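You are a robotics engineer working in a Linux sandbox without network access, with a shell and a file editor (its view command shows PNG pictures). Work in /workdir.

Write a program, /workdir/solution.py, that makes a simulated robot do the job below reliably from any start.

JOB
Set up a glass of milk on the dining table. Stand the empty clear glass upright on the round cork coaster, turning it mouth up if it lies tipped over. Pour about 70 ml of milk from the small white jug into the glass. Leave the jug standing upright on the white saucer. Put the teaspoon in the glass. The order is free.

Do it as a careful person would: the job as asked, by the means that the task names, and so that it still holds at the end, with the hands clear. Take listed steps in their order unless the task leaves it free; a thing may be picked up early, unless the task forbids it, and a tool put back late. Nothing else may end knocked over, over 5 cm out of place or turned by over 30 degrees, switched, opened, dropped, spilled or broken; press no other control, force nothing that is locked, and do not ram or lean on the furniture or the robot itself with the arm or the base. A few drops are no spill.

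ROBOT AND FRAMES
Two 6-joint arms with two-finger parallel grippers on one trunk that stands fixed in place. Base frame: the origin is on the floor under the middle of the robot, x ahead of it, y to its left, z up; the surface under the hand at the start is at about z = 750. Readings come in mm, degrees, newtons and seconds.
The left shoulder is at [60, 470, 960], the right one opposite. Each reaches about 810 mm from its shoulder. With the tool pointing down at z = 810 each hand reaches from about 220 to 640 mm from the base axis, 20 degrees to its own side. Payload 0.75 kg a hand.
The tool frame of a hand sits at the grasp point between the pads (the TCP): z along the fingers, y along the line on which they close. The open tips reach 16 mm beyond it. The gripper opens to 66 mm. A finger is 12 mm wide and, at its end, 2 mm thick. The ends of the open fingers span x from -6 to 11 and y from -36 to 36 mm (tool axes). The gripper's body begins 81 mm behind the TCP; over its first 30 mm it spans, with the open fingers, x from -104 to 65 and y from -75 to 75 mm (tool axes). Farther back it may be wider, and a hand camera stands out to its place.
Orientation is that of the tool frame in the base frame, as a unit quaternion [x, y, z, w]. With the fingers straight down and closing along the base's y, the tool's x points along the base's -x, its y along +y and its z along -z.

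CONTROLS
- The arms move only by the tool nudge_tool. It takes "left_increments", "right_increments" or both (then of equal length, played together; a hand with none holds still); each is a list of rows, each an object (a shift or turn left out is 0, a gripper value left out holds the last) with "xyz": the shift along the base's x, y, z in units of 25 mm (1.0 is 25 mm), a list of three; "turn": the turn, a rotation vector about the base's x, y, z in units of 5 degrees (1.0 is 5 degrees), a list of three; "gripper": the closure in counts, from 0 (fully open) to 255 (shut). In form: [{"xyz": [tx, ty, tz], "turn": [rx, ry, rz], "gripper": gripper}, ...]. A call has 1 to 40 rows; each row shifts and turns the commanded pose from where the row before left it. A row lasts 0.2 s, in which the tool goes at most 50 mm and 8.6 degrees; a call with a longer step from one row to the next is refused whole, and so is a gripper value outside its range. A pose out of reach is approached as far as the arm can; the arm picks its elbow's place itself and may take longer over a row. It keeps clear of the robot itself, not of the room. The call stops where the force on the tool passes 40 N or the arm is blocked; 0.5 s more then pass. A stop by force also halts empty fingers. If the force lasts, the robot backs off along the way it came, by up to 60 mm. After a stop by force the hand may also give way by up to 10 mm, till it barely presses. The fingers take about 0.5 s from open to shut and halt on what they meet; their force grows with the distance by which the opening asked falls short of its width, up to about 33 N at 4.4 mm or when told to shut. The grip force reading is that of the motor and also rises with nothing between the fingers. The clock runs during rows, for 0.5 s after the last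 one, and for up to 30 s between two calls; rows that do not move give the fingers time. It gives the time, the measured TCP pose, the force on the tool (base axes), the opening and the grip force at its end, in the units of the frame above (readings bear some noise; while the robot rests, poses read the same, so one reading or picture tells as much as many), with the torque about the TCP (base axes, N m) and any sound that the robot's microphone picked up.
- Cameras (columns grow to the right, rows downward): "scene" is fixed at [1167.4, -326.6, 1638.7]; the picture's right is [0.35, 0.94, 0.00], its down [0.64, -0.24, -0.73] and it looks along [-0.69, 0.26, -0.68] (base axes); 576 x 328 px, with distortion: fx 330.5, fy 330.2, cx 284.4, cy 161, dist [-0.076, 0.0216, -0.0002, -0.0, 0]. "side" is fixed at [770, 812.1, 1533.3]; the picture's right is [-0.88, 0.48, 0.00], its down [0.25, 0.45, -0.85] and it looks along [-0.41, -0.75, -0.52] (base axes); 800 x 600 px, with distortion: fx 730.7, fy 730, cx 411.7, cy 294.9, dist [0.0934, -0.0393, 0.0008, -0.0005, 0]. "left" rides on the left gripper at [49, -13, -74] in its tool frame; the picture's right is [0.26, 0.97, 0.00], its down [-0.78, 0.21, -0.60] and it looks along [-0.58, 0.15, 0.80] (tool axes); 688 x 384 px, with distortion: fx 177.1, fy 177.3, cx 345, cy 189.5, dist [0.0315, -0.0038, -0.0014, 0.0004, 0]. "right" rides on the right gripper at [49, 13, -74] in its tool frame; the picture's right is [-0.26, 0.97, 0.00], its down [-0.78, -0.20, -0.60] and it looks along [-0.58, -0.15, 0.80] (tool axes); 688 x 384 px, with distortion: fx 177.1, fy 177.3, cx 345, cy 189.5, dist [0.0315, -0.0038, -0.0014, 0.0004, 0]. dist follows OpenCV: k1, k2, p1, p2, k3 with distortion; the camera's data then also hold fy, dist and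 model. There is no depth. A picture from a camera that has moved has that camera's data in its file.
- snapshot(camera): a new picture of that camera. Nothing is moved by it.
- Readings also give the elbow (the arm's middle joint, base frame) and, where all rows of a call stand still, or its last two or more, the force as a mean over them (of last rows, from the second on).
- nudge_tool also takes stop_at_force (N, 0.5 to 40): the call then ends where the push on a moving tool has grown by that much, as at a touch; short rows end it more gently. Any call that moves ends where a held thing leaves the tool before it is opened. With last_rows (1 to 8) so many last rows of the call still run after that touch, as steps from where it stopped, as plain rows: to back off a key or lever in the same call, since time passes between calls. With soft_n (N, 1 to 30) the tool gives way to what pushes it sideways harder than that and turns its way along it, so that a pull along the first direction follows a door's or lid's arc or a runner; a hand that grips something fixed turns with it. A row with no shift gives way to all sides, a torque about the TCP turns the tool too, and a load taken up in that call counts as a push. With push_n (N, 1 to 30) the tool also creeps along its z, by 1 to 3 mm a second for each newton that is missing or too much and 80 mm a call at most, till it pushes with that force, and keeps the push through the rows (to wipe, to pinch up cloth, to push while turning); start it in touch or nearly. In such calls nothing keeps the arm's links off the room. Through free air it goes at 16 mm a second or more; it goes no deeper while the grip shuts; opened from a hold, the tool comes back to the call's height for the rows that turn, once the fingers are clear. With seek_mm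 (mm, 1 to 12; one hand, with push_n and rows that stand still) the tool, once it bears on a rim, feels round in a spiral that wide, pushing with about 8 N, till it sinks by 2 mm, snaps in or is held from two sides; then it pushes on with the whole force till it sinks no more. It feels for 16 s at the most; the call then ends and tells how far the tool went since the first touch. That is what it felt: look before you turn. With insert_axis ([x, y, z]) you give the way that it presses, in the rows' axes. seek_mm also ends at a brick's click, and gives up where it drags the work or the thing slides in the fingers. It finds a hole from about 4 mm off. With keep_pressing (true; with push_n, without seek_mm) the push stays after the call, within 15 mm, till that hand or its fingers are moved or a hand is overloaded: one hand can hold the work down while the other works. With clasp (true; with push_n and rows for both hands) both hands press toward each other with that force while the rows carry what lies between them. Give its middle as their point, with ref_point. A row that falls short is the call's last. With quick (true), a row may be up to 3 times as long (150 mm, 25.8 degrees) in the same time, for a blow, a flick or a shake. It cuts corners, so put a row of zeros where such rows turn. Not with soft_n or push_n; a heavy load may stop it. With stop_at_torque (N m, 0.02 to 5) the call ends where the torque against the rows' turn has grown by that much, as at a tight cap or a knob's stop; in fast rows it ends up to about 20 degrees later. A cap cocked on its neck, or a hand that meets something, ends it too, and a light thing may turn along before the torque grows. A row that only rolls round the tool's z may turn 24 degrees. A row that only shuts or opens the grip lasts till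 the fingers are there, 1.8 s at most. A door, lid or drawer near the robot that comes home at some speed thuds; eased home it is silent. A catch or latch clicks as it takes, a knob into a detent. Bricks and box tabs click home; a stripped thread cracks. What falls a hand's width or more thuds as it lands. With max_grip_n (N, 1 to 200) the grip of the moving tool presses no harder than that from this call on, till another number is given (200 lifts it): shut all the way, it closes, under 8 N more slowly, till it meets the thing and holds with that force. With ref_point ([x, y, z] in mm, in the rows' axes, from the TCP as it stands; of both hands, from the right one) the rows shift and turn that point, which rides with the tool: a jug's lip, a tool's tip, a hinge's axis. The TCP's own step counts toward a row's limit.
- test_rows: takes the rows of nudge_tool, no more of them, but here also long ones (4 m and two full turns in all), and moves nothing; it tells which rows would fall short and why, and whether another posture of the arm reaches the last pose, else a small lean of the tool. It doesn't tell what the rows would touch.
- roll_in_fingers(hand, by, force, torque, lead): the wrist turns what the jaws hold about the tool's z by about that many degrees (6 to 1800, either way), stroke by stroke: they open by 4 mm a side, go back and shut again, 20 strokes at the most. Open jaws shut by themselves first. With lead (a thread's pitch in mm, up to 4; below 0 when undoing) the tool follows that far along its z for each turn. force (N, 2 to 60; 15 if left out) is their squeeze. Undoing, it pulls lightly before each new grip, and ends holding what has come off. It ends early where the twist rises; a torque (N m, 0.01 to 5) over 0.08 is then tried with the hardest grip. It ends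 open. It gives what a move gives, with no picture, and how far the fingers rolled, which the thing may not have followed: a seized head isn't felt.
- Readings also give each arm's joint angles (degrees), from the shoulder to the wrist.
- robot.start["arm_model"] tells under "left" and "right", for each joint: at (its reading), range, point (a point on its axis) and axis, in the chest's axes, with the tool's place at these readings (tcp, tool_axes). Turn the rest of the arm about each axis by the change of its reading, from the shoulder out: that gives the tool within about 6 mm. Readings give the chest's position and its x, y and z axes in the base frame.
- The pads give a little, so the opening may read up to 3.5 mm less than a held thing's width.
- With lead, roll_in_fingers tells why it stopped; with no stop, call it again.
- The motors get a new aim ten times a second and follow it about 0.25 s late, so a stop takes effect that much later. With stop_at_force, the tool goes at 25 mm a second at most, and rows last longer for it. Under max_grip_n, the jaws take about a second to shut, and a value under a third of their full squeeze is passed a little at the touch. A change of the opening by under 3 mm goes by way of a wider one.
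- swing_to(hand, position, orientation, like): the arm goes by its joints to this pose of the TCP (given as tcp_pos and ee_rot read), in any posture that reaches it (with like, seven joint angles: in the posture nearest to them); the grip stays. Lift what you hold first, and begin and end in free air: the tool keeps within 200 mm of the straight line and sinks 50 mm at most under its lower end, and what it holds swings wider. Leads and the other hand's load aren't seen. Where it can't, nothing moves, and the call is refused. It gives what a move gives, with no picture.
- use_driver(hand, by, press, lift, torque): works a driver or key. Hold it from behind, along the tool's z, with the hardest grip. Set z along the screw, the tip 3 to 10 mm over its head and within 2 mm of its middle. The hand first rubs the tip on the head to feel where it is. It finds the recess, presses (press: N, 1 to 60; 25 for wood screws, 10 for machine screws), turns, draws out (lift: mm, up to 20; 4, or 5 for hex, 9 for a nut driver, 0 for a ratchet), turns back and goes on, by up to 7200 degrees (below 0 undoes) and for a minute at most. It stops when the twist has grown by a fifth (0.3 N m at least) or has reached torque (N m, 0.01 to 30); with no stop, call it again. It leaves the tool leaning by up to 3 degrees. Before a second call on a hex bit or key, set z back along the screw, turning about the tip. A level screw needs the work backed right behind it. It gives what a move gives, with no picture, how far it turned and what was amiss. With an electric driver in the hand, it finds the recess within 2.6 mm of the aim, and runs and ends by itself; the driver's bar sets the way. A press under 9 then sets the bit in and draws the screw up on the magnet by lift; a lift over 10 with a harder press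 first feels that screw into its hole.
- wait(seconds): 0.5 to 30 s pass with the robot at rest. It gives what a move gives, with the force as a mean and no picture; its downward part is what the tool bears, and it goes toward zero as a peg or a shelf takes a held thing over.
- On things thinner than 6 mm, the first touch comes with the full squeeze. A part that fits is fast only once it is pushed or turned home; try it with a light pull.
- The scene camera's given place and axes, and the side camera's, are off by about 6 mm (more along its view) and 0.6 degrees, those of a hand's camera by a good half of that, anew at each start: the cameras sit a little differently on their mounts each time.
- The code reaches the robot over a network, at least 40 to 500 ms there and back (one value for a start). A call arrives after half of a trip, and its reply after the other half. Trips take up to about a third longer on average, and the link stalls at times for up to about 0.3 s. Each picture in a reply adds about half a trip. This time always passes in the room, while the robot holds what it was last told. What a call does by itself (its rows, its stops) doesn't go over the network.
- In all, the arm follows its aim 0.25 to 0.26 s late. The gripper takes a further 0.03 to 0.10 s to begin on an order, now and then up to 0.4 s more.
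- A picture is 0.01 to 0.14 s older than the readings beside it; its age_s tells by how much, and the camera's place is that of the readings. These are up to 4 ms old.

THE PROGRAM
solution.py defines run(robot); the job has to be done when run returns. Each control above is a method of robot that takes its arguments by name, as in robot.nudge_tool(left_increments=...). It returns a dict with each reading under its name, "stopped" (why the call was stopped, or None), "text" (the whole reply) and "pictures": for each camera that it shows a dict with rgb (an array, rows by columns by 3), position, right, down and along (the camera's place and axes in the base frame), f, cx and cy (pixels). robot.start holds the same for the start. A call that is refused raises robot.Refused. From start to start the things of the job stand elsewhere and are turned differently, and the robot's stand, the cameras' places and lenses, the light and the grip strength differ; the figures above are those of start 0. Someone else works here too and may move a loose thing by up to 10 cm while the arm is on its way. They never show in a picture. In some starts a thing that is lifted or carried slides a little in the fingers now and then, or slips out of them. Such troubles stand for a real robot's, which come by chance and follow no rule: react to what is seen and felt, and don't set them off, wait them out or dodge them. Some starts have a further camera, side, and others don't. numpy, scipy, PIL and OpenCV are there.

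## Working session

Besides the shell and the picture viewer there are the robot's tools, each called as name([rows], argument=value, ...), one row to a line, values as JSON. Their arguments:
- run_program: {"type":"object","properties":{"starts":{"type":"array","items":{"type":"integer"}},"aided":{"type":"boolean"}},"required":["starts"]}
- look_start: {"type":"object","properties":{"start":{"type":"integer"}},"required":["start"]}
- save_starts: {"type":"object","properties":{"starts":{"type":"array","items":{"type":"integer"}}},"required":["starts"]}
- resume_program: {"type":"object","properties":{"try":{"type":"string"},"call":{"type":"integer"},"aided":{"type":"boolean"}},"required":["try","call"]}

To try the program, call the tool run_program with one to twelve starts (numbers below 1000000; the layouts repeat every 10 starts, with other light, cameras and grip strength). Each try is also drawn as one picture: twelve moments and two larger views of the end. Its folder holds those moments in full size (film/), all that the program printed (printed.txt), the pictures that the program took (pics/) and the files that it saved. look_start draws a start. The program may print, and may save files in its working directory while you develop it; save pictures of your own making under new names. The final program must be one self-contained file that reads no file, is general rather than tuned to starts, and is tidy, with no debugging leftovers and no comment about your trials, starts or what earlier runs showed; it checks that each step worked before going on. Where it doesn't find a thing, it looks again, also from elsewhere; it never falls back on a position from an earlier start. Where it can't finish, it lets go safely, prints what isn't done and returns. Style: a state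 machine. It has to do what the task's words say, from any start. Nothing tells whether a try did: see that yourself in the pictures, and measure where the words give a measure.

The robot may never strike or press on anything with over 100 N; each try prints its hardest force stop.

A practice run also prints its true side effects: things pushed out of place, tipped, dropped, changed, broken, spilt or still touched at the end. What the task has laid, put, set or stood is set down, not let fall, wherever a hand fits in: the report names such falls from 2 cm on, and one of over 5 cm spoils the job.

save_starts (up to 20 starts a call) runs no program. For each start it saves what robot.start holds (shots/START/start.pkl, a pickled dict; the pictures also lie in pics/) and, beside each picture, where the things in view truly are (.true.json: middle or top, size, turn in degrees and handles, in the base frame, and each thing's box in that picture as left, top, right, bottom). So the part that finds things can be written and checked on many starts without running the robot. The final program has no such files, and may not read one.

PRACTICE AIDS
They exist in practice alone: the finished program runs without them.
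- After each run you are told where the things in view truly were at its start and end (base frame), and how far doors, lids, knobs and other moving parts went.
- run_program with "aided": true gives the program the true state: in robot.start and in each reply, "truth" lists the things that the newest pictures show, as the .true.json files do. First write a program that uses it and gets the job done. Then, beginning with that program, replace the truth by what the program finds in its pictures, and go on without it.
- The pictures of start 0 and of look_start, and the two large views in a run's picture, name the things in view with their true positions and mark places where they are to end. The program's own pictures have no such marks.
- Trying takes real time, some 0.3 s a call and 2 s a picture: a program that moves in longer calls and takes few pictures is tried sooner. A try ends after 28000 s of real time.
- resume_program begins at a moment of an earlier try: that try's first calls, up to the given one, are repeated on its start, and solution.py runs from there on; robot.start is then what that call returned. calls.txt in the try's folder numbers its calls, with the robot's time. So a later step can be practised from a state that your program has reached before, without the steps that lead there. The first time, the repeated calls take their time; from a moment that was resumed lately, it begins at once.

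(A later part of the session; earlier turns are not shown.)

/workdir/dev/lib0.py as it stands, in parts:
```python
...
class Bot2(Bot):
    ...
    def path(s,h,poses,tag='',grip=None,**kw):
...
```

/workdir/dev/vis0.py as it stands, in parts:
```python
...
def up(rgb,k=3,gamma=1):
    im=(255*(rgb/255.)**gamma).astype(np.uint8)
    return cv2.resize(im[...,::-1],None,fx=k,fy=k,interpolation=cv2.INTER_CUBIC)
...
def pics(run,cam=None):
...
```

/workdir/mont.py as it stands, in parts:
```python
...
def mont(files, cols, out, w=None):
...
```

```bash
cd /workdir; cat dev/eng.py; cat dev/ba.py; cat dev/vis0.py; cat mont.py
```

```text
import sys; sys.path[:0]=['/workdir/dev','/workdir','/workdir/src']
from a_base import *
import pickle
from scipy.spatial import ConvexHull
from vis0 import up,dots,pics
from mont import mont
np.set_printoptions(suppress=True,linewidth=200,precision=2)
SG={'left':-1,'right':1}
def nominal(h):
    s=SG[h]; R=np.array([[-.256*s,.967,0],[-.775,-.2055*s,-.598],[-.578,-.1525*s,.8015]]).T; u,_,v=np.linalg.svd(R)
    return Pose([49,13*s,-74.],u@v)
WEDGE=np.array([[x,y,z] for z,xs,ys in ((17.5,(-2,11),(-1,2.5)),(-55,(-25,25.5),(4,29))) for x in xs for y in ys],float)
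KNUCKLE=np.array([[x,y,z] for x,z in ((14,-30),(26,-46),(32,-52),(33.5,-59),(29,-68),(20,-95),(-28,-95),(-25,-55)) for y in (3,27)],float)
def hidden(origin,pts,width):
    out=np.zeros(len(pts),bool); d=pts-origin
    for part in (WEDGE,KNUCKLE):
        for s in (1,-1):
            eq=ConvexHull((part+[0,width/2,0])*[1,s,1]).equations
            a=eq[:,:3]@origin+eq[:,3]; b=d@eq[:,:3].T; t=-a/np.where(np.abs(b)<1e-9,1e-9,b)
            out|=np.where(b<0,t,0).max(1)<np.where(b>=0,t,1).min(1)
    return out
class View:
    def __init__(s,p,mount=None):
        s.rgb=p['rgb']; s.f=np.array([p['f'],p.get('fy',p['f'])]); s.c=np.array([p['cx'],p['cy']]); s.dist=np.array(p.get('dist',[0]*5),float)
        u,_,v=np.linalg.svd(np.array([p['right'],p['down'],p['along']]).T); s.pose=Pose(p['position'],u@v); s.mount=mount; s.p=p
        if mount is not None:
            s.tool=s.pose@nominal(p['cam']).inverse(); s.pose=s.tool@mount; s.width=p['read'][p['cam']+'_gripper_width']
        f=s.rgb.astype(np.float32); s.ch={'white':f.min(2),'red':f[...,0],'grey':f.mean(2)}
    def px(s,c):
        z=np.maximum(c[...,2],1e-3); x=np.clip(c[...,0]/z,-2.6,2.6); y=np.clip(c[...,1]/z,-2,2); k1,k2,p1,p2,k3=s.dist; r2=np.minimum(x*x+y*y,6)
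        g=1+r2*(k1+r2*(k2+r2*k3))
        return np.stack([x*g+2*p1*x*y+p2*(r2+2*x*x),y*g+p1*(r2+2*y*y)+2*p2*x*y],-1)*s.f+s.c
    def sees(s,c):
        uv=s.px(c); H,W=s.rgb.shape[:2]
        ok=(c[:,2]>15)&(uv>2).all(1)&(uv<[W-3,H-3]).all(1)
        if s.mount is not None and ok.any(): ok[ok]=~hidden(s.mount.p,s.mount(c[ok]),s.width)
        return ok
    def sample(s,ch,uv):
        uv=uv.astype(np.float32)
        return cv2.remap(s.ch[ch],uv[...,0],uv[...,1],cv2.INTER_CUBIC,borderMode=cv2.BORDER_REPLICATE)
def outline(view,parts,rel,spacing=2.5):
    P=[];N=[];U=[];I=[];H=[];W=[]
    for k,part in enumerate(parts):
        c=rel(part)
        if c[:,2].min()<10: continue
        uv=view.px(c); idx=cv2.convexHull(uv.astype(np.float32),returnPoints=False,clockwise=False)[:,0]
        if len(idx)<3: continue
        a=uv[idx]; e=np.roll(a,-1,0)-a; L=np.linalg.norm(e,axis=1)+1e-9; n=np.c_[e[:,1],-e[:,0]]/L[:,None]
        cs=np.r_[0,np.cumsum(L)]; t=np.arange(spacing/2*((k*.618)%1),min(cs[-1],3000),spacing); j=np.searchsorted(cs,t,'right')-1; f=(t-cs[j])/L[j]
        i0=idx[j]; i1=np.roll(idx,-1)[j]; g=f*c[i0,2]/(f*c[i0,2]+(1-f)*c[i1,2])
        P.append(part[i0]+g[:,None]*(part[i1]-part[i0])); N.append(n[j]); U.append(a[j]+f[:,None]*e[j]); H.append((n,(n*a).sum(1))); I.append(np.c_[np.full(len(j),k),i0,i1,g])
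    if not P: return np.zeros((0,3)),np.zeros((0,2)),np.zeros((0,4))
    P,N,U,I=map(np.vstack,(P,N,U,I)); probe=U+.6*N; keep=np.ones(len(P),bool)
    for n,d in H: keep[keep]=(probe[keep]@n.T-d).max(1)>0
    keep[keep]=view.sees(rel(P[keep]))
    return P[keep],N[keep],I[keep]
def edges(view,ch,uv,n,reach):
    t=np.arange(-reach-2,reach+2.01,.5); prof=view.sample(ch,uv[:,None]+t[:,None]*n[:,None])
    d=-ndimage.gaussian_filter1d(prof,1.3,axis=1,order=1,mode='nearest'); m=ndimage.uniform_filter1d(prof,9,axis=1,mode='nearest')
    sc=(d/np.sqrt(m+15))*np.exp(-.5*(t/(reach*1.2))**2); k=np.argmax(sc[:,4:-4],1)+4; r=np.arange(len(k))
    for _ in range(2): k=np.clip(k+(d[r,k+1]>d[r,k])-1*(d[r,k-1]>d[r,k]),1,len(t)-2)
    a,b,c=d[r,k-1],d[r,k],d[r,k+1]; off=np.clip(.5*(a-c)/np.minimum(a-2*b+c,-1e-6),-1,1)
    return t[k]+.5*off, b/(m[r,k]+15)
def lathe(profile,count=36):
    R=[ring(r,z,count) for r,z in profile]; return [np.vstack(x) for x in zip(R,R[1:])]
COASTER=lathe([(50,0),(50,6)],48)
SAUCER=lathe([(73,16.5),(74.5,19)],48)
from eng import *
from scipy.optimize import least_squares
MO={'1':[[-2.84,-3.32,3.09,-.38,.05,-.23],[2.64,3.44,-3.87,.03,.5,-.15]],'24':[[1.29,2.62,-7.13,-.08,.09,-.14],[1.98,.76,-.65,.31,.14,-.04]],'36':[[-.67,-.89,-1.77,-.26,.29,.11],[3.84,-.64,-2.34,.36,.14,.2]]}
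def mnt(st,h):
    d=np.array(MO[st][h=='left']); M=nominal(h); return Pose(M.p+d[:3],turn(d[3:])@M.R)
ZS=[0,6,14,22,30,38,48,58,68,76,84,92,100]
def jug(m):
    a=np.radians(np.r_[np.arange(-180,-60,12),np.arange(-60,60,6),np.arange(60,180,12)]); R=[]
    for z,r in zip(ZS,m[:13]):
        rr=r+m[13]*max(0,(z-m[14])/(100-m[14]))**m[16]*np.exp(-np.abs(a/np.radians(m[15]))**m[17])
        R.append(np.c_[-rr*np.cos(a),rr*np.sin(a),np.full(len(a),z*m[18]/100)])
    parts=[np.vstack(x) for x in zip(R,R[1:])]
    # handle: polar about (44,60)
    b=np.radians([122,95,70,45,20,-5,-30,-55,-80,-108]); c=np.c_[44+m[22:32]*np.cos(b),0*b,60+m[22:32]*np.sin(b)]
    tg=unit(np.gradient(c,axis=0)); nr=np.c_[-tg[:,2],0*b,tg[:,0]]
    u=np.linspace(0,2*np.pi,12,endpoint=False); sq=lambda v:np.sign(v)*np.abs(v)**.7
    H=[c[i]+m[19]*sq(np.cos(u))[:,None]*nr[i]+m[20]*sq(np.sin(u))[:,None]*[0,1,0] for i in range(len(b))]
    return parts+[np.vstack(x) for x in zip(H,H[1:])]
def saucer(m): return lathe([(m[32]-1.5,m[33]-2),(m[32],m[33])],48)
def coaster(m): return lathe([(m[34],0),(m[34],6)],48)
m0=np.r_[26,29,33,36,37.5,37,34.5,31.5,29,28.5,29,30.5,32,10,76,25,1,1.5,100,4,6,19.5,27,26,26,28,29,28,25,24,29,35,74.5,19,50]
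def places(p,m,first):
    T={t['name']:t for t in first[::-1]}; j=T['milk jug']; 
    return [(jug,Pose(np.r_[j['centre'][:2],750]-m[21]*towards(j['yaw']),rot_z(j['yaw'])),'white'),(saucer,Pose(np.r_[T['saucer']['top'][:2],750]),'white'),(coaster,Pose(np.r_[T['coaster']['top'][:2],750]),'red')]
def cam(v,d): return v.pose.turned(d[3:],v.tool.p).shifted(d[:3])
V=[]
for run,st in (('005_start1','1'),('005_start24','24'),('005_start36','36'),('002_start1','1'),('004_start1','1')):
    P=pics('/workdir/runs/'+run,['left','right']); first=P[0]['truth']
    if run[2]=='4': P=P[:6]
    for p in P:
        if p['tag'] in('cal','start'): continue
        v=View(p,mnt(st,p['cam'])); v.first=first; v.d=np.zeros(6); v.st=st; V.append(v)
def matches(v,m,reach):
    out=[]; C=cam(v,v.d).inverse()
    for k,(f,pose,ch) in enumerate(places(v.p,m,v.first)):
        X,N,I=outline(v,f(m),C@pose)
        if len(X)<10: continue
        uv=v.px((C@pose)(X)); off,s=edges(v,ch,uv,N,reach); ok=s>.06
        out.append((k,pose(X[ok]),N[ok],(uv+off[:,None]*N)[ok],I[ok]))
    return out
def solve(v,m,reaches):
    for reach in reaches:
        M=matches(v,m,reach)
        if not M: v.n=0; v.q=0; v.M=M; return
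        X,N,U=[np.vstack([x[i] for x in M]) for i in (1,2,3)]
        f=lambda d: np.r_[((v.px(cam(v,d).inverse()(X))-U)*N).sum(1),d[:3]/6*1.5,d[3:]/3*1.5]
        r=least_squares(f,v.d,loss='cauchy',f_scale=max(.6,reach/5),max_nfev=12); v.d=r.x
    v.n=[(x[0],len(x[1])) for x in M]; v.q=np.mean(np.abs(r.fun)<1); v.M=M
if __name__=='__main__':
  m=m0.copy()
  for v in V: solve(v,m,(20,14,8,4,2))
  for it in range(3):
    G=[v for v in V if v.q>.6]; print(len(G),len(V))
    Hm=np.diag(1/np.r_[[1.]*13,2,4,5,.3,.3,.7,1,1,2,[2]*10,.5,1,.5]**2); gm=-Hm@(m-m0)
    for v in G:
        def f(x):
            mm=x[6:]; C=cam(v,x[:6]).inverse(); PL=places(v.p,mm,v.first); out=[]
            for k,X,N,U,I in v.M:
                parts=PL[k][0](mm); o=np.cumsum([0]+[len(a) for a in parts]); A=np.vstack(parts); b=o[I[:,0].astype(int)]
                Y=A[b+I[:,1].astype(int)]*(1-I[:,3:])+A[b+I[:,2].astype(int)]*I[:,3:]
                out.append(((v.px((C@PL[k][1])(Y))-U)*N).sum(1))
            return np.concatenate(out)
        x=np.r_[v.d,m]; r=f(x); J=np.array([(f(x+.01*e)-r)/.01 for e in np.eye(len(x))]).T; w=1/(1+(r/.6)**2)/1.5**2
        H=J.T@(J*w[:,None]); g=-J.T@(w*r); pr=1/np.array([6,6,6,3,3,3.])**2; H[:6,:6]+=np.diag(pr); g[:6]-=pr*v.d
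        K=np.linalg.solve(H[:6,:6],H[:6,6:]); Hm+=H[6:,6:]-H[6:,:6]@K; gm+=g[6:]-K.T@g[:6]
    m=m+np.linalg.solve(Hm,gm); print(m.round(2).tolist())
    for v in V: solve(v,m,(4,2))
  pickle.dump((m,[(v.st,v.p['cam'],v.p['read'],v.d,v.q,v.n,v.tool.p,v.tool.R) for v in V]),open('/workdir/dev/ba.pkl','wb'))
  for v in V: print(v.st,v.p['cam'],v.d.round(1),round(v.q,2),v.n,np.round(v.p['read'][v.p['cam']+'_joint angles'])) if v.st=='24' else 0
import numpy as np, cv2
from scipy.spatial.transform import Rotation as Rot
def camR(p):
    R=np.array([p['right'],p['down'],p['along']],float).T
    u,_,v=np.linalg.svd(R); return u@v
def proj(p,X,R=None,t=None):
    R=camR(p) if R is None else R; t=np.array(p['position'],float) if t is None else t
    c=(np.asarray(X,float)-t)@R
    x=c[...,0]/c[...,2]; y=c[...,1]/c[...,2]; k1,k2,p1,p2,k3=p['dist']; r2=x*x+y*y
    g=1+r2*(k1+r2*(k2+r2*k3))
    return np.stack([p['f']*(x*g+2*p1*x*y+p2*(r2+2*x*x))+p['cx'],p['fy']*(y*g+p1*(r2+2*y*y)+2*p2*x*y)+p['cy']],-1)
def rays(p,uv,R=None):
    R=camR(p) if R is None else R
    K=np.array([[p['f'],0,p['cx']],[0,p['fy'],p['cy']],[0,0,1]])
    n=cv2.undistortPointsIter(np.asarray(uv,float).reshape(-1,1,2),K,np.array(p['dist'],float),None,None,(3,30,1e-9)).reshape(-1,2)
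    return np.c_[n,np.ones(len(n))]@R.T
def circle(c,r,n=90,ax=(0,0,1)):
    ax=np.array(ax,float); ax/=np.linalg.norm(ax); a=np.cross(ax,[1,0,0] if abs(ax[0])<.9 else [0,1,0]); a/=np.linalg.norm(a); b=np.cross(ax,a)
    t=np.linspace(0,2*np.pi,n,endpoint=False)[:,None]
    return np.array(c,float)+r*(np.cos(t)*a+np.sin(t)*b)
def up(rgb,k=3,gamma=1):
    im=(255*(rgb/255.)**gamma).astype(np.uint8)
    return cv2.resize(im[...,::-1],None,fx=k,fy=k,interpolation=cv2.INTER_CUBIC)
def dots(im,uv,k=3,col=(0,255,0),r=1):
    for u,v in np.asarray(uv).reshape(-1,2):
        if abs(u)<5000 and abs(v)<5000: cv2.circle(im,(int(round(((u+.5)*k-.5)*16)),int(round(((v+.5)*k-.5)*16))),int(r*16),col,-1,cv2.LINE_AA,4)
def ortho(p,o,ex,ey,xr,yr,s=5,R=None,t=None,grid=10,gamma=.8):
    xs=np.arange(xr[0],xr[1],1/s); ys=np.arange(yr[1],yr[0],-1/s)
    X=np.array(o,float)+xs[None,:,None]*np.array(ex,float)+ys[:,None,None]*np.array(ey,float)
    uv=proj(p,X,R,t).astype(np.float32)
    im=cv2.remap((255*(p['rgb'][...,::-1]/255.)**gamma).astype(np.uint8),uv[...,0],uv[...,1],cv2.INTER_CUBIC)
    if grid:
        o2=im.copy()
        for x in np.arange(np.ceil(xr[0]/grid)*grid,xr[1],grid):
            u=int((x-xr[0])*s); cv2.line(o2,(u,0),(u,len(ys)),(0,255,0) if x else (0,0,255)); cv2.putText(im,'%d'%x,(u,12),0,.35,(0,255,255))
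        for y in np.arange(np.ceil(yr[0]/grid)*grid,yr[1],grid):
            v=int((yr[1]-y)*s); cv2.line(o2,(0,v),(len(xs),v),(0,255,0) if y else (0,0,255)); cv2.putText(im,'%d'%y,(0,v),0,.35,(0,255,255))
        im=cv2.addWeighted(im,.7,o2,.3,0)
    return im
def pics(run,cam=None):
    import pickle
    L=pickle.load(open(run+'/log.pkl','rb')); out=[]; last=None
    for tag,rep,cmd in L:
        if 'left_tcp_pos' in rep: last=rep
        for c,p in rep.get('pictures',{}).items():
            if cam is None or c in cam: out.append(dict(p,cam=c,tag=tag,read=last,truth=rep.get('truth')))
    return out
import sys, cv2, numpy as np
def mont(files, cols, out, w=None):
    ims=[cv2.imread(f) if isinstance(f,str) else f for f in files]
    if w: ims=[cv2.resize(i,(w,int(i.shape[0]*w/i.shape[1])),interpolation=cv2.INTER_AREA if w<i.shape[1] else cv2.INTER_CUBIC) for i in ims]
    H=max(i.shape[0] for i in ims); W=max(i.shape[1] for i in ims)
    rows=(len(ims)+cols-1)//cols
    o=np.zeros((rows*H,cols*W,3),np.uint8)
    for k,i in enumerate(ims):
        r,c=divmod(k,cols); o[r*H:r*H+i.shape[0],c*W:c*W+i.shape[1]]=i
    cv2.imwrite(out,o)
if __name__=='__main__':
    mont(sys.argv[4:],int(sys.argv[2]),sys.argv[1],int(sys.argv[3]) or None)
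```

```bash
cd /workdir; cat dev/e3.py; cat dev/e2.py; cat dev/fing.py; cat dev/em.py; ls shots/1 shots/1/pics; cat shots/1/pics/*scene.true.json
```

```text
def run(robot):
    b=Bot2(robot)
    rng=np.random.default_rng(int(robot.start['right_tcp_pos'][0]*10))
    for h in ('right','left'):
        s=SG[h]
        for k in range(16):
            while True:
                p=np.array([rng.uniform(300,600),-s*rng.uniform(-50,350),rng.uniform(960,1080)])
                look=np.array([450,-120,760])+rng.normal(0,60,3)*[1,1,0]
                R=tool(rng.uniform(-180,180),rng.uniform(0,55),rng.uniform(-180,180))
                along=R@np.array([-.58,-.15*s,.8]); q=ik(h,p,R)
                if q is None or along@unit(look-p+74*R[:,2])<.9: continue
                if abs(q[4])<150 and 20<q[5]<115 and abs(q[6])<160 and q[1]<60 and 20<q[3]<150: break
            b.jgo(h,p+[0,0,0],R,tag='pose'); b.snap(h)
            if k%2==0:
                d=rng.normal(0,1,3); d=unit(d)*4
                for i in (1,2,3,4,3,2,1,0): 
                    if ik(h,p+d*i,R) is not None: b.path(h,[(p+d*i,R)],tag='step')
                b.take(robot.wait(seconds=3),'wait')
        b.jgo(h,[300,-s*470,1170],tool(0,0))
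        b.jgo(h,[450,-s*470,1170],tool(0,50)); b.snap(h,'cal')
        for g in (64,128,192,255,0): b.grip(h,g); b.snap(h,'cal')
        b.jgo(h,[300,-s*470,1170],tool(0,0))
    b.save()
def run(robot):
    b=Bot2(robot)
    t=b.truth('milk jug'); yaw=t['yaw']; h=Rz(yaw)[:,0]; ax=np.array(t['centre'])-19.5*h; ax[2]=750
    R=tool(yaw+180,20); g=ax+67*h+[0,0,52]
    print(ik('right',g,R))
    # watch with the left
    b.go('left',[330,130,900],tool(-90,45),step=40,ang=8)
    b.jgo('right',g-200*R[:,2],R)
    b.go('right',g-90*R[:,2],R,fix=3,ang=8); b.snap('right')
    b.go('right',g-50*R[:,2],R,fix=3); b.snap('right')
    b.go('right',g,R,fix=3,step=8); b.snap('right'); b.snap('left')
    b.grip('right',255); b.snap('right'); b.show('milk jug')
    b.go('right',g+[0,0,40],R,step=5); b.snap('right'); b.snap('left'); b.show('milk jug')
    print(robot.wait(seconds=10)['text'][-330:]); b.snap('right'); b.show('milk jug')
    n=Rz(yaw)[:,1]
    b.go('right',g+[0,0,70],rm(-30*n)@R,step=5,ang=2); b.snap('right'); b.snap('left'); b.show('milk jug')
    b.go('right',g+[0,0,40],R,step=5,ang=2); b.snap('right'); b.show('milk jug')
    for z in (20,12,8,4,0,-4): b.go('right',g+[0,0,z],R,step=3); b.show('milk jug')
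    b.grip('right',0); b.go('right',g-100*R[:,2],R,step=10); b.snap('right'); b.show('milk jug')
    b.save()
import sys; sys.path[:0]=['/workdir/dev','/workdir','/workdir/src']
from lib0 import *; from vis0 import *; from mont import mont
from scipy.optimize import least_squares
from scipy import ndimage
np.set_printoptions(suppress=True,linewidth=200,precision=2)
def mount(h):
    s=SG[h]; R=np.array([[-.256*s,.967,0],[-.775,-.2055*s,-.598],[-.578,-.1525*s,.8015]]).T; u,_,v=np.linalg.svd(R)
    return np.array([49,13*s,-74.]),u@v
inst=[]
for run in ['005_start1','005_start24','005_start36']:
    for h in ('right','left'):
        inst.append((h,[p for p in pics('/workdir/runs/'+run,[h]) if p['tag']=='cal'][:3]))

def sdf(p):
    g=p['rgb'].astype(np.float32).mean(2); g=cv2.resize(g,None,fx=3,fy=3,interpolation=cv2.INTER_CUBIC)
    m=(g<125).astype(np.uint8)
    d=cv2.distanceTransform(1-m,cv2.DIST_L2,5)-cv2.distanceTransform(m,cv2.DIST_L2,5)
    return cv2.GaussianBlur(d,(0,0),1.5)/3
data=[(k,h,p,sdf(p),p['read'][h+'_gripper_width']) for k,(h,ps) in enumerate(inst) for p in ps[:2]]
def model(m):
    A0=[m[0],m[1],16]; A1=[m[2],m[3],-30]; B0=[m[4],0,16+m[7]]; B1=[m[5],m[6],-50]
    ln=lambda a,b,n,lo,hi: np.array(a)+np.linspace(lo,hi,n)[:,None]*(np.array(b)-a)
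    return np.vstack([ln(A0,A1,14,.05,1),ln(B0,B1,14,.05,1),ln([m[0],0,16],B0,5,.25,.75)])
def res(x,draw=False):
    out=[]; ims=[]
    for k,h,p,S,w in data:
        t,R=mount(h); d=x[8+6*k:14+6*k]; t=t+d[:3]; R=rm(d[3:])@R
        X=model(x[:8]); X=np.vstack([(X+[0,w/2,0])*[1,s,1] for s in (1,-1)])
        uv=proj(p,X,R,t); out.append(ndimage.map_coordinates(S,[(uv[:,1]+.5)*3-.5,(uv[:,0]+.5)*3-.5],order=1,mode='nearest'))
        if draw: im=up(p['rgb'],1,.6); dots(im,uv,1); ims.append(im)
    D_=x[8:].reshape(-1,6); out+= [D_[:,:3].ravel()/3*.3,D_[:,3:].ravel()/.3*.3]
    if draw: mont(ims[::2],3,'/workdir/viz/a.png')
    return np.concatenate(out)
x=np.r_[6,2,24,8,-4,-12,1,0,np.zeros(36)]
for fs in (10,2,.5):
    r=least_squares(res,x,loss='soft_l1',f_scale=fs,diff_step=None,x_scale=1); x=r.x
    print(fs,np.sqrt(np.mean(r.fun**2)),x[:8])
print(x[8:].reshape(-1,6)); res(x,True)
from eng import *
import lib0
from scipy.optimize import least_squares
m,V=pickle.load(open('/workdir/dev/ba.pkl','rb'))
def axes(h,q):
    s=SG[h]; B=lib0.Rz(s*q[0]); S=lib0.SH[h]; e=S+B@lib0.Ry(q[1])@np.array([60,0,300.]); F=B@lib0.Ry(q[1]+q[3]); w=e+300*F[:,2]; G=F@lib0.Rz(s*q[4]); R=G@lib0.Ry(q[5])@lib0.Rz(s*q[6])
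    return [(S,UP),(S,B[:,1]),(e,B[:,1]),(w,F[:,2]),(w,G[:,1]),(w,R[:,2])],w+200*R[:,2],R,e,w
def design(h,q,kind):
    A,p,R,e,w=axes(h,q); cols=[]; sig=[]
    tw=lambda o,a: np.r_[np.cross(a,p-o)*np.pi/180,a]
    if 'j' in kind:
        for o,a in A: cols.append(tw(o,a)); sig.append(2)
    if 't' in kind:
        for i in range(3): cols.append(np.r_[R[:,i],0,0,0]); sig.append(5)
        for i in range(3): cols.append(np.r_[0,0,0,R[:,i]]); sig.append(2)
    if 'b' in kind:
        for i in range(3): cols.append(np.eye(6)[i]); sig.append(5)
        for i in range(3): cols.append(np.eye(6)[i+3]); sig.append(2)
    if 'g' in kind:
        hc=w+110*R[:,2]
        for k in (1,2,3,4):
            o,a=A[k]; c=hc if k>2 else hc*.5+w*.3+e*.2 if k==1 else hc*.6+w*.4
            t=np.cross(c-o,-UP)@a/(300 if k<3 else 110); cols.append(tw(o,a)*t); sig.append(1)
    if 's' in kind:
        hc=w+110*R[:,2]
        for k in (3,4):
            o,a=A[k]; t=np.cross(hc-o,-UP)@a/110; cols.append(tw(o,a)*np.tanh(t*10)); sig.append(1)
    return np.array(cols).T,np.array(sig)
W=np.array([1/1.5]*3+[1/.3]*3)
for kind in ('','j','b','t','jt','jb','bt','jg','jtg','jbg','jbtg','jbtgs'):
    R=[];X=[]
    for st in ('1','24','36'):
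        for h in SG:
            G=[v for v in V if v[0]==st and v[1]==h and v[4]>.9 and len(v[5])==3]
            y=np.array([v[3] for v in G])
            if not kind: R.append(y); print(st,h,len(G),y.mean(0),y.std(0)); continue
            A=np.array([design(h,v[2][h+'_joint angles'],kind)[0] for v in G]); sig=design(h,G[0][2][h+'_joint angles'],kind)[1]
            def fit(I):
                a=(A[I]*W[:,None]).reshape(-1,len(sig)); return np.linalg.solve(a.T@a+np.diag(1/sig**2),a.T@(y[I]*W).ravel())
            R.append([y[i]-A[i]@fit([k for k in range(len(G)) if k!=i]) for i in range(len(G))]); X.append(fit(list(range(len(G)))))
    R=np.vstack(R); print(kind,'LOO rms',np.sqrt((R**2).mean(0)))
    if kind in('jg','jbg','jbtg'): print(np.array(X).round(1))
shots/1:
pics
start.pkl

shots/1/pics:
000_left.json
000_left.png
000_left.true.json
000_right.json
000_right.png
000_right.true.json
000_scene.json
000_scene.png
000_scene.true.json
000_side.json
000_side.png
000_side.true.json
{"time_s": 0.0, "things": [{"name": "tumbler", "centre": [479.0, -86.0, 788.0], "size": [80.0, 78.0, 92.0], "yaw": 82.0, "tilt": 87, "foot_top_z": [734.0, 841.0], "box": [261, 202, 294, 236]}, {"name": "coaster", "top": [339.0, 80.0, 756.0], "size": [80.0, 80.0], "yaw": 164.0}, {"name": "milk jug", "centre": [319.0, -188.0, 800.0], "size": [115.0, 75.0, 100.0], "yaw": 7.0, "tilt": 0, "foot_top_z": [750.0, 850.0], "handles": [[372.0, -181.0, 814.0]], "box": [214, 180, 239, 209]}, {"name": "saucer", "top": [542.0, -344.0, 756.0], "size": [70.0, 70.0], "yaw": -27.0}, {"name": "teaspoon", "centre": [466.0, 147.0, 757.0], "size": [140.0, 29.0, 14.0], "yaw": -60.0, "tilt": 0, "foot_top_z": [750.0, 764.0], "handles": [[456.0, 164.0, 757.0]], "box": [319, 172, 335, 202]}, {"name": "lid", "centre":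 [600.0, -100.0, 857.0], "size": [82.0, 82.0, 18.0], "yaw": 0.0, "tilt": 0, "foot_top_z": [848.0, 866.0], "box": [281, 229, 312, 260]}]}
```

View /workdir/start0/pics/000_side.png

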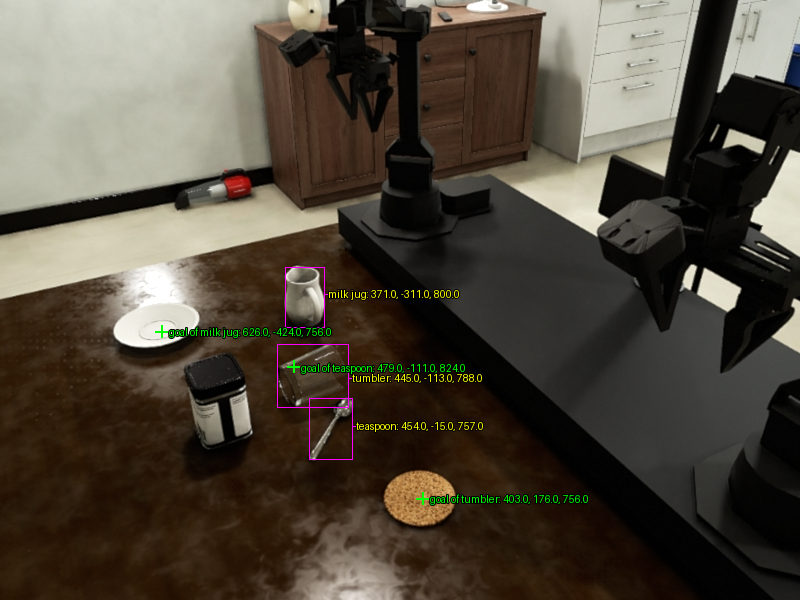

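```bash
cd /workdir; python - <<'E'
import pickle,numpy as np
s=pickle.load(open('shots/1/start.pkl','rb'))
print({k:v for k,v in s.items() if k not in('pictures','text','arm_model','truth')})
print({k:v for k,v in s['pictures']['right'].items() if k!='rgb'})
L=pickle.load(open('runs/005_start24/log.pkl','rb'))
for t,r,c in L[1:4]: print(t,{k:v for k,v in r.items() if k not in('pictures','truth')})
E
cat runs/004_start1/printed.txt | tail -30 | cut -c1-330
```

```text
{'stopped': None, 'time_s': 0.0, 'left_tcp_pos': [300.3, 470.4, 1172.1], 'left_ee_rot': [-0.002, 1.0, 0.001, -0.003], 'left_wrist_force': [0.2, -0.8, 0.6], 'left_ft_torque': [-0.05, 0.0, -0.04], 'left_gripper_width': 65.9, 'left_grasp_force': 0.0, 'left_joint angles': [0.0, -18.4, 0.0, 87.2, -0.1, 111.6, 0.1], 'left_elbow': [20.8, 469.6, 1263.4], 'right_tcp_pos': [306.2, -179.4, 1174.1], 'right_ee_rot': [-0.001, 1.0, -0.004, -0.002], 'right_wrist_force': [-0.2, -0.7, -0.7], 'right_ft_torque': [-0.01, 0.01, 0.0], 'right_gripper_width': 66.1, 'right_grasp_force': 0.1, 'right_joint angles': [49.7, 10.3, 0.0, 54.2, 0.0, 116.1, 49.6], 'right_elbow': [132.3, -382.8, 1244.1], 'chest position': [-0.0, -0.0, 960.2], 'chest axes': [[1.0, 0.0, 0.0], [0.0, 1.0, 0.0], [0.0, 0.0, 1.0]]}
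{'position': array([ 258.8, -166.3, 1249.9]), 'right': array([ 0.254 ,  0.9672, -0.008 ]), 'down': array([ 0.7787, -0.1996,  0.5948]), 'along': array([ 0.5737, -0.1574, -0.8038]), 'f': 177.1, 'cx': 345.0, 'cy': 189.5, 'fy': 177.3, 'dist': array([ 0.0315, -0.0038, -0.0014,  0.0004,  0.    ]), 'model': 'radial', 'age_s': 0.082}
pose {'stopped': None, 'text': "time_s: 5.2\nleft_tcp_pos: [299.9, 470.1, 1170.1]\nleft_ee_rot: [0.0, 1.0, 0.0, -0.004]\nleft_wrist_force: [2.2, -0.1, 2.1]\nleft_ft_torque: [-0.03, -0.03, 0.01]\nleft_gripper_width: 66.0\nleft_grasp_force: 0.0\nleft_joint angles: [0.0, -18.5, 0.0, 87.7, 0.0, 111.3, -0.1]\nleft_elbow: [22.9, 471.5, 1264.0]\nright_tcp_pos: [345.0, -120.8, 974.5]\nright_ee_rot: [0.7, 0.569, 0.383, -0.198]\nright_wrist_force: [11.6, 10.0, -1.2]\nright_ft_torque: [-0.02, 0.24, 0.42]\nright_gripper_width: 66.1\nright_grasp_force: 0.2\nright_joint angles: [42.8, -1.6, 0.0, 124.2, 65.4, 20.0, 88.8]\nright_elbow: [98.0, -432.9, 1261.2]\nright joints allow a turn about the tool's z of: [80.0, -260.0]\nchest position: [-0.1, 0.0, 960.1]\nchest axes: [[1.0, 0.0, 0.0], [0.0, 1.0, 0.0], [0.0, 0.0, 1.0]]", 'time_s': 5.2, 'left_tcp_pos': [299.9, 470.1, 1170.1], 'left_ee_rot': [0.0, 1.0, 0.0, -0.004], 'left_wrist_force': [2.2, -0.1, 2.1], 'left_ft_torque': [-0.03, -0.03, 0.01], 'left_gripper_width': 66.0, 'left_grasp_force': 0.0, 'left_joint angles': [0.0, -18.5, 0.0, 87.7, 0.0, 111.3, -0.1], 'left_elbow': [22.9, 471.5, 1264.0], 'right_tcp_pos': [345.0, -120.8, 974.5], 'right_ee_rot': [0.7, 0.569, 0.383, -0.198], 'right_wrist_force': [11.6, 10.0, -1.2], 'right_ft_torque': [-0.02, 0.24, 0.42], 'right_gripper_width': 66.1, 'right_grasp_force': 0.2, 'right_joint angles': [42.8, -1.6, 0.0, 124.2, 65.4, 20.0, 88.8], 'right_elbow': [98.0, -432.9, 1261.2],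 "right joints allow a turn about the tool's z of": [80.0, -260.0], 'chest position': [-0.1, 0.0, 960.1], 'chest axes': [[1.0, 0.0, 0.0], [0.0, 1.0, 0.0], [0.0, 0.0, 1.0]]}
 {'stopped': None, 'text': 'taken', 'taken': ''}
step {'stopped': None, 'text': "time_s: 6.6\nleft_tcp_pos: [299.8, 470.1, 1170.1]\nleft_ee_rot: [0.0, 1.0, 0.0, -0.004]\nleft_wrist_force: [2.1, 0.1, 1.5]\nleft_ft_torque: [-0.04, -0.02, -0.01]\nleft_gripper_width: 66.0\nleft_grasp_force: 0.2\nleft_joint angles: [0.0, -18.5, 0.0, 87.7, 0.0, 111.3, -0.1]\nleft_elbow: [22.9, 471.5, 1264.0]\nright_tcp_pos: [347.4, -124.7, 976.3]\nright_ee_rot: [0.701, 0.565, 0.388, -0.195]\nright_wrist_force: [9.1, 12.1, -4.8]\nright_ft_torque: [-0.01, -0.27, -0.39]\nright_gripper_width: 66.1\nright_grasp_force: 0.0\nright_joint angles: [42.4, -2.1, 0.0, 124.7, 65.9, 19.7, 88.3]\nright_elbow: [97.5, -436.5, 1261.5]\nright joints allow a turn about the tool's z of: [80.0, -260.0]\nchest position: [-0.1, 0.0, 960.1]\nchest axes: [[1.0, 0.0, 0.0], [0.0, 1.0, 0.0], [0.0, 0.0, 1.0]]", 'time_s': 6.6, 'left_tcp_pos': [299.8, 470.1, 1170.1], 'left_ee_rot': [0.0, 1.0, 0.0, -0.004], 'left_wrist_force': [2.1, 0.1, 1.5], 'left_ft_torque': [-0.04, -0.02, -0.01], 'left_gripper_width': 66.0, 'left_grasp_force': 0.2, 'left_joint angles': [0.0, -18.5, 0.0, 87.7, 0.0, 111.3, -0.1], 'left_elbow': [22.9, 471.5, 1264.0], 'right_tcp_pos': [347.4, -124.7, 976.3], 'right_ee_rot': [0.701, 0.565, 0.388, -0.195], 'right_wrist_force': [9.1, 12.1, -4.8], 'right_ft_torque': [-0.01, -0.27, -0.39], 'right_gripper_width': 66.1, 'right_grasp_force': 0.0, 'right_joint angles': [42.4, -2.1, 0.0, 124.7, 65.9, 19.7, 88.3], 'right_elbow': [97.5, -436.5, 1261.5], "right joints allow a turn about the tool's z of": [80.0, -260.0], 'chest position': [-0.1, 0.0, 960.1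], 'chest axes': [[1.0, 0.0, 0.0], [0.0, 1.0, 0.0], [0.0, 0.0, 1.0]]}
.7]
right_mean force: [0.53, 0.69, -9.62]
right_ft_torque: [0.16, -0.24, -0.06]
right_gripper_width: 12.6
right_grasp_force: 29.1
right_joint angles: [38.7, 35.3, 0.0, 86.8, 10.4, 77.2, -152.5]
right_elbow: [235.1, -331.8, 1169.4]
chest position: [-0.0, -0.0, 960.2]
chest axes: [[1.0, 0.0, 0.0], [0.0, 1.0, 0.0], [0.0, 0.0, 1.0]]
   TRUTH {'name': 'milk jug', 'centre': [312.0, -188.0, 811.0], 'size': [115.0, 75.0, 100.0], 'yaw': 6.0, 'tilt': 18, 'foot_top_z': [746.0, 877.0], 'handles': [[359.0, -183.0, 840.0]]}
 right t 44.3 cmd [ 366.3 -178.8  867.7] err [ -4.7  -5.7 -11.8] [-3.   2.7 -0.4] F [11.9, 12.0, -7.4] T [-0.24, 0.24, -0.07] w 12.7 29.4 q [46.4, 18.5, 0.0, 106.6, -8.2, 50.1, -135.4] []
   TRUTH {'name': 'milk jug', 'centre': [335.0, -186.0, 812.0], 'size': [115.0, 75.0, 100.0], 'yaw': 6.0, 'tilt': 63, 'foot_top_z': [738.0, 886.0], 'handles': [[347.0, -185.0, 866.0]]}
 right t 49.0 cmd [ 366.3 -178.8  837.7] err [ 1.  -1.2 16.8] [-0.6 -0.6 -0.1] F [-10.7, -8.2, 16.6] T [-0.06, -0.37, -0.08] w 12.7 28.6 q [38.7, 31.7, 0.0, 86.0, 10.1, 78.0, -151.8] []
   TRUTH {'name': 'milk jug', 'centre': [337.0, -182.0, 811.0], 'size': [115.0, 75.0, 100.0], 'yaw': 9.0, 'tilt': 67, 'foot_top_z': [737.0, 884.0], 'handles': [[345.0, -179.0, 865.0]]}
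 right t 51.6 cmd [ 366.3 -178.8  817.7] err [ 6.9  0.5 27.8] [ 0.3 -1.8 -0.6] F [7.2, 1.2, 28.1] T [-0.56, 0.34, -0.06] w 13.1 28.9 q [38.4, 32.5, 0.0, 86.4, 10.2, 75.4, -152.1] []
   TRUTH {'name': 'milk jug', 'centre': [342.0, -181.0, 812.0], 'size': [115.0, 75.0, 100.0], 'yaw': 12.0, 'tilt': 62, 'foot_top_z': [737.0, 887.0], 'handles': [[354.0, -178.0, 866.0]]}
 right t 53.0 cmd [ 366.3 -178.8  809.7] err [ 7.9  0.9 31.5] [ 0.7 -2.2 -0.1] F [7.3, 1.2, 32.2] T [-0.56, 0.28, 0.13] w 14.2 29.7 q [38.3, 32.8, 0.0, 86.6, 10.2, 74.4, -152.8] []
   TRUTH {'name': 'milk jug', 'centre': [343.0, -181.0, 812.0], 'size': [115.0, 75.0, 100.0], 'yaw': 13.0, 'tilt': 62, 'foot_top_z': [737.0, 888.0], 'handles': [[356.0, -177.0, 866.0]]}
 right t 54.2 cmd [ 366.3 -178.8  805.7] err [ 7.8  1.8 31.5] [ 0.9 -2.  -0.2] F [1.7, -1.8, 30.0] T [-0.46, 0.3, 0.1] w 14.9 29.6 q [38.3, 33.3, 0.0, 86.7, 10.5, 73.9, -153.0] []
   TRUTH {'name': 'milk jug', 'centre': [342.0, -180.0, 812.0], 'size': [115.0, 75.0, 100.0], 'yaw': 15.0, 'tilt': 62, 'foot_top_z': [736.0, 889.0], 'handles': [[355.0, -174.0, 866.0]]}
 right t 55.3 cmd [ 366.3 -178.8  801.7] err [ 8.   2.9 32.9] [ 1.1 -2.  -0.2] F [-1.8, -5.8, 32.6] T [-0.45, 0.31, 0.16] w 15.7 29.2 q [38.4, 33.6, 0.0, 86.7, 10.7, 73.4, -153.2] []
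   TRUTH {'name': 'milk jug', 'centre': [342.0, -178.0, 812.0], 'size': [115.0, 75.0, 100.0], 'yaw': 17.0, 'tilt': 61, 'foot_top_z': [735.0, 889.0], 'handles': [[355.0, -172.0, 865.0]]}
 right t 56.5 cmd [ 366.3 -178.8  797.7] err [ 7.8  3.5 34.8] [ 1.2 -2.1 -0.3] F [2.1, -1.5, 34.7] T [-0.5, 0.39, 0.12] w 16.4 28.9 q [38.4, 33.9, 0.0, 86.7, 10.7, 73.1, -153.2] []
   TRUTH {'name': 'milk jug', 'centre': [342.0, -177.0, 812.0], 'size': [115.0, 75.0, 100.0], 'yaw': 17.0, 'tilt': 61, 'foot_top_z': [735.0, 890.0], 'handles': [[355.0, -171.0, 865.0]]}
STOPPED stopped in row 2 (right hand): the force on the tool passed its limit at 40 N (the readings are from after the stop); the commanded pose is now the measured one
 right t 58.0 cmd [ 366.3 -178.8  793.7] err [ 7.7  3.6 38.7] [ 1.1 -2.1 -0.3] F [-4.3, -4.0, 2.1] T [0.2, -0.29, -0.07] w 16.4 28.7 q [38.4, 33.9, 0.0, 86.7, 10.7, 73.1, -153.1] []
   TRUTH {'name': 'milk jug', 'centre': [343.0, -177.0, 812.0], 'size': [115.0, 75.0, 100.0], 'yaw': 16.0, 'tilt': 61, 'foot_top_z': [735.0, 890.0], 'handles': [[356.0, -171.0, 865.0]]}
grip right t 60.8 cmd [ 366.3 -178.8  793.7] err [ 8.1  3.  38.9] [ 0.9 -2.3 -0.2] F [-4.0, -3.4, -0.6] T [0.28, -0.3, -0.1] w 66.1 0.1 q [38.4, 33.9, 0.0, 86.6, 10.5, 73.2, -152.9] []
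 right t 63.8 cmd [ 400.3 -174.6  891.7] err [ 5.5  5.1 25.5] [ 0.5 -0.9  0. ] F [-2.7, -2.3, -7.9] T [0.36, -0.25, -0.03] w 66.1 0.0 q [36.6, 33.7, 0.0, 69.7, 10.0, 91.6, -151.8] []
   TRUTH {'name': 'milk jug', 'centre': [302.0, -85.0, 780.0], 'size': [115.0, 75.0, 100.0], 'yaw': 110.0, 'tilt': 76, 'foot_top_z': [708.0, 852.0], 'handles': [[273.0, -44.0, 757.0]]}
```

```bash
cd /workdir; python - <<'E'
import sys; sys.path[:0]=['dev','.']
from vis0 import *; from mont import mont
P=pics('runs/005_start24',['left','right'])
mont([up(p['rgb'],1) for p in P[2:8]+P[18:19]+P[24:26]],3,'viz/a.png')
E
```

```text
(no output)
```

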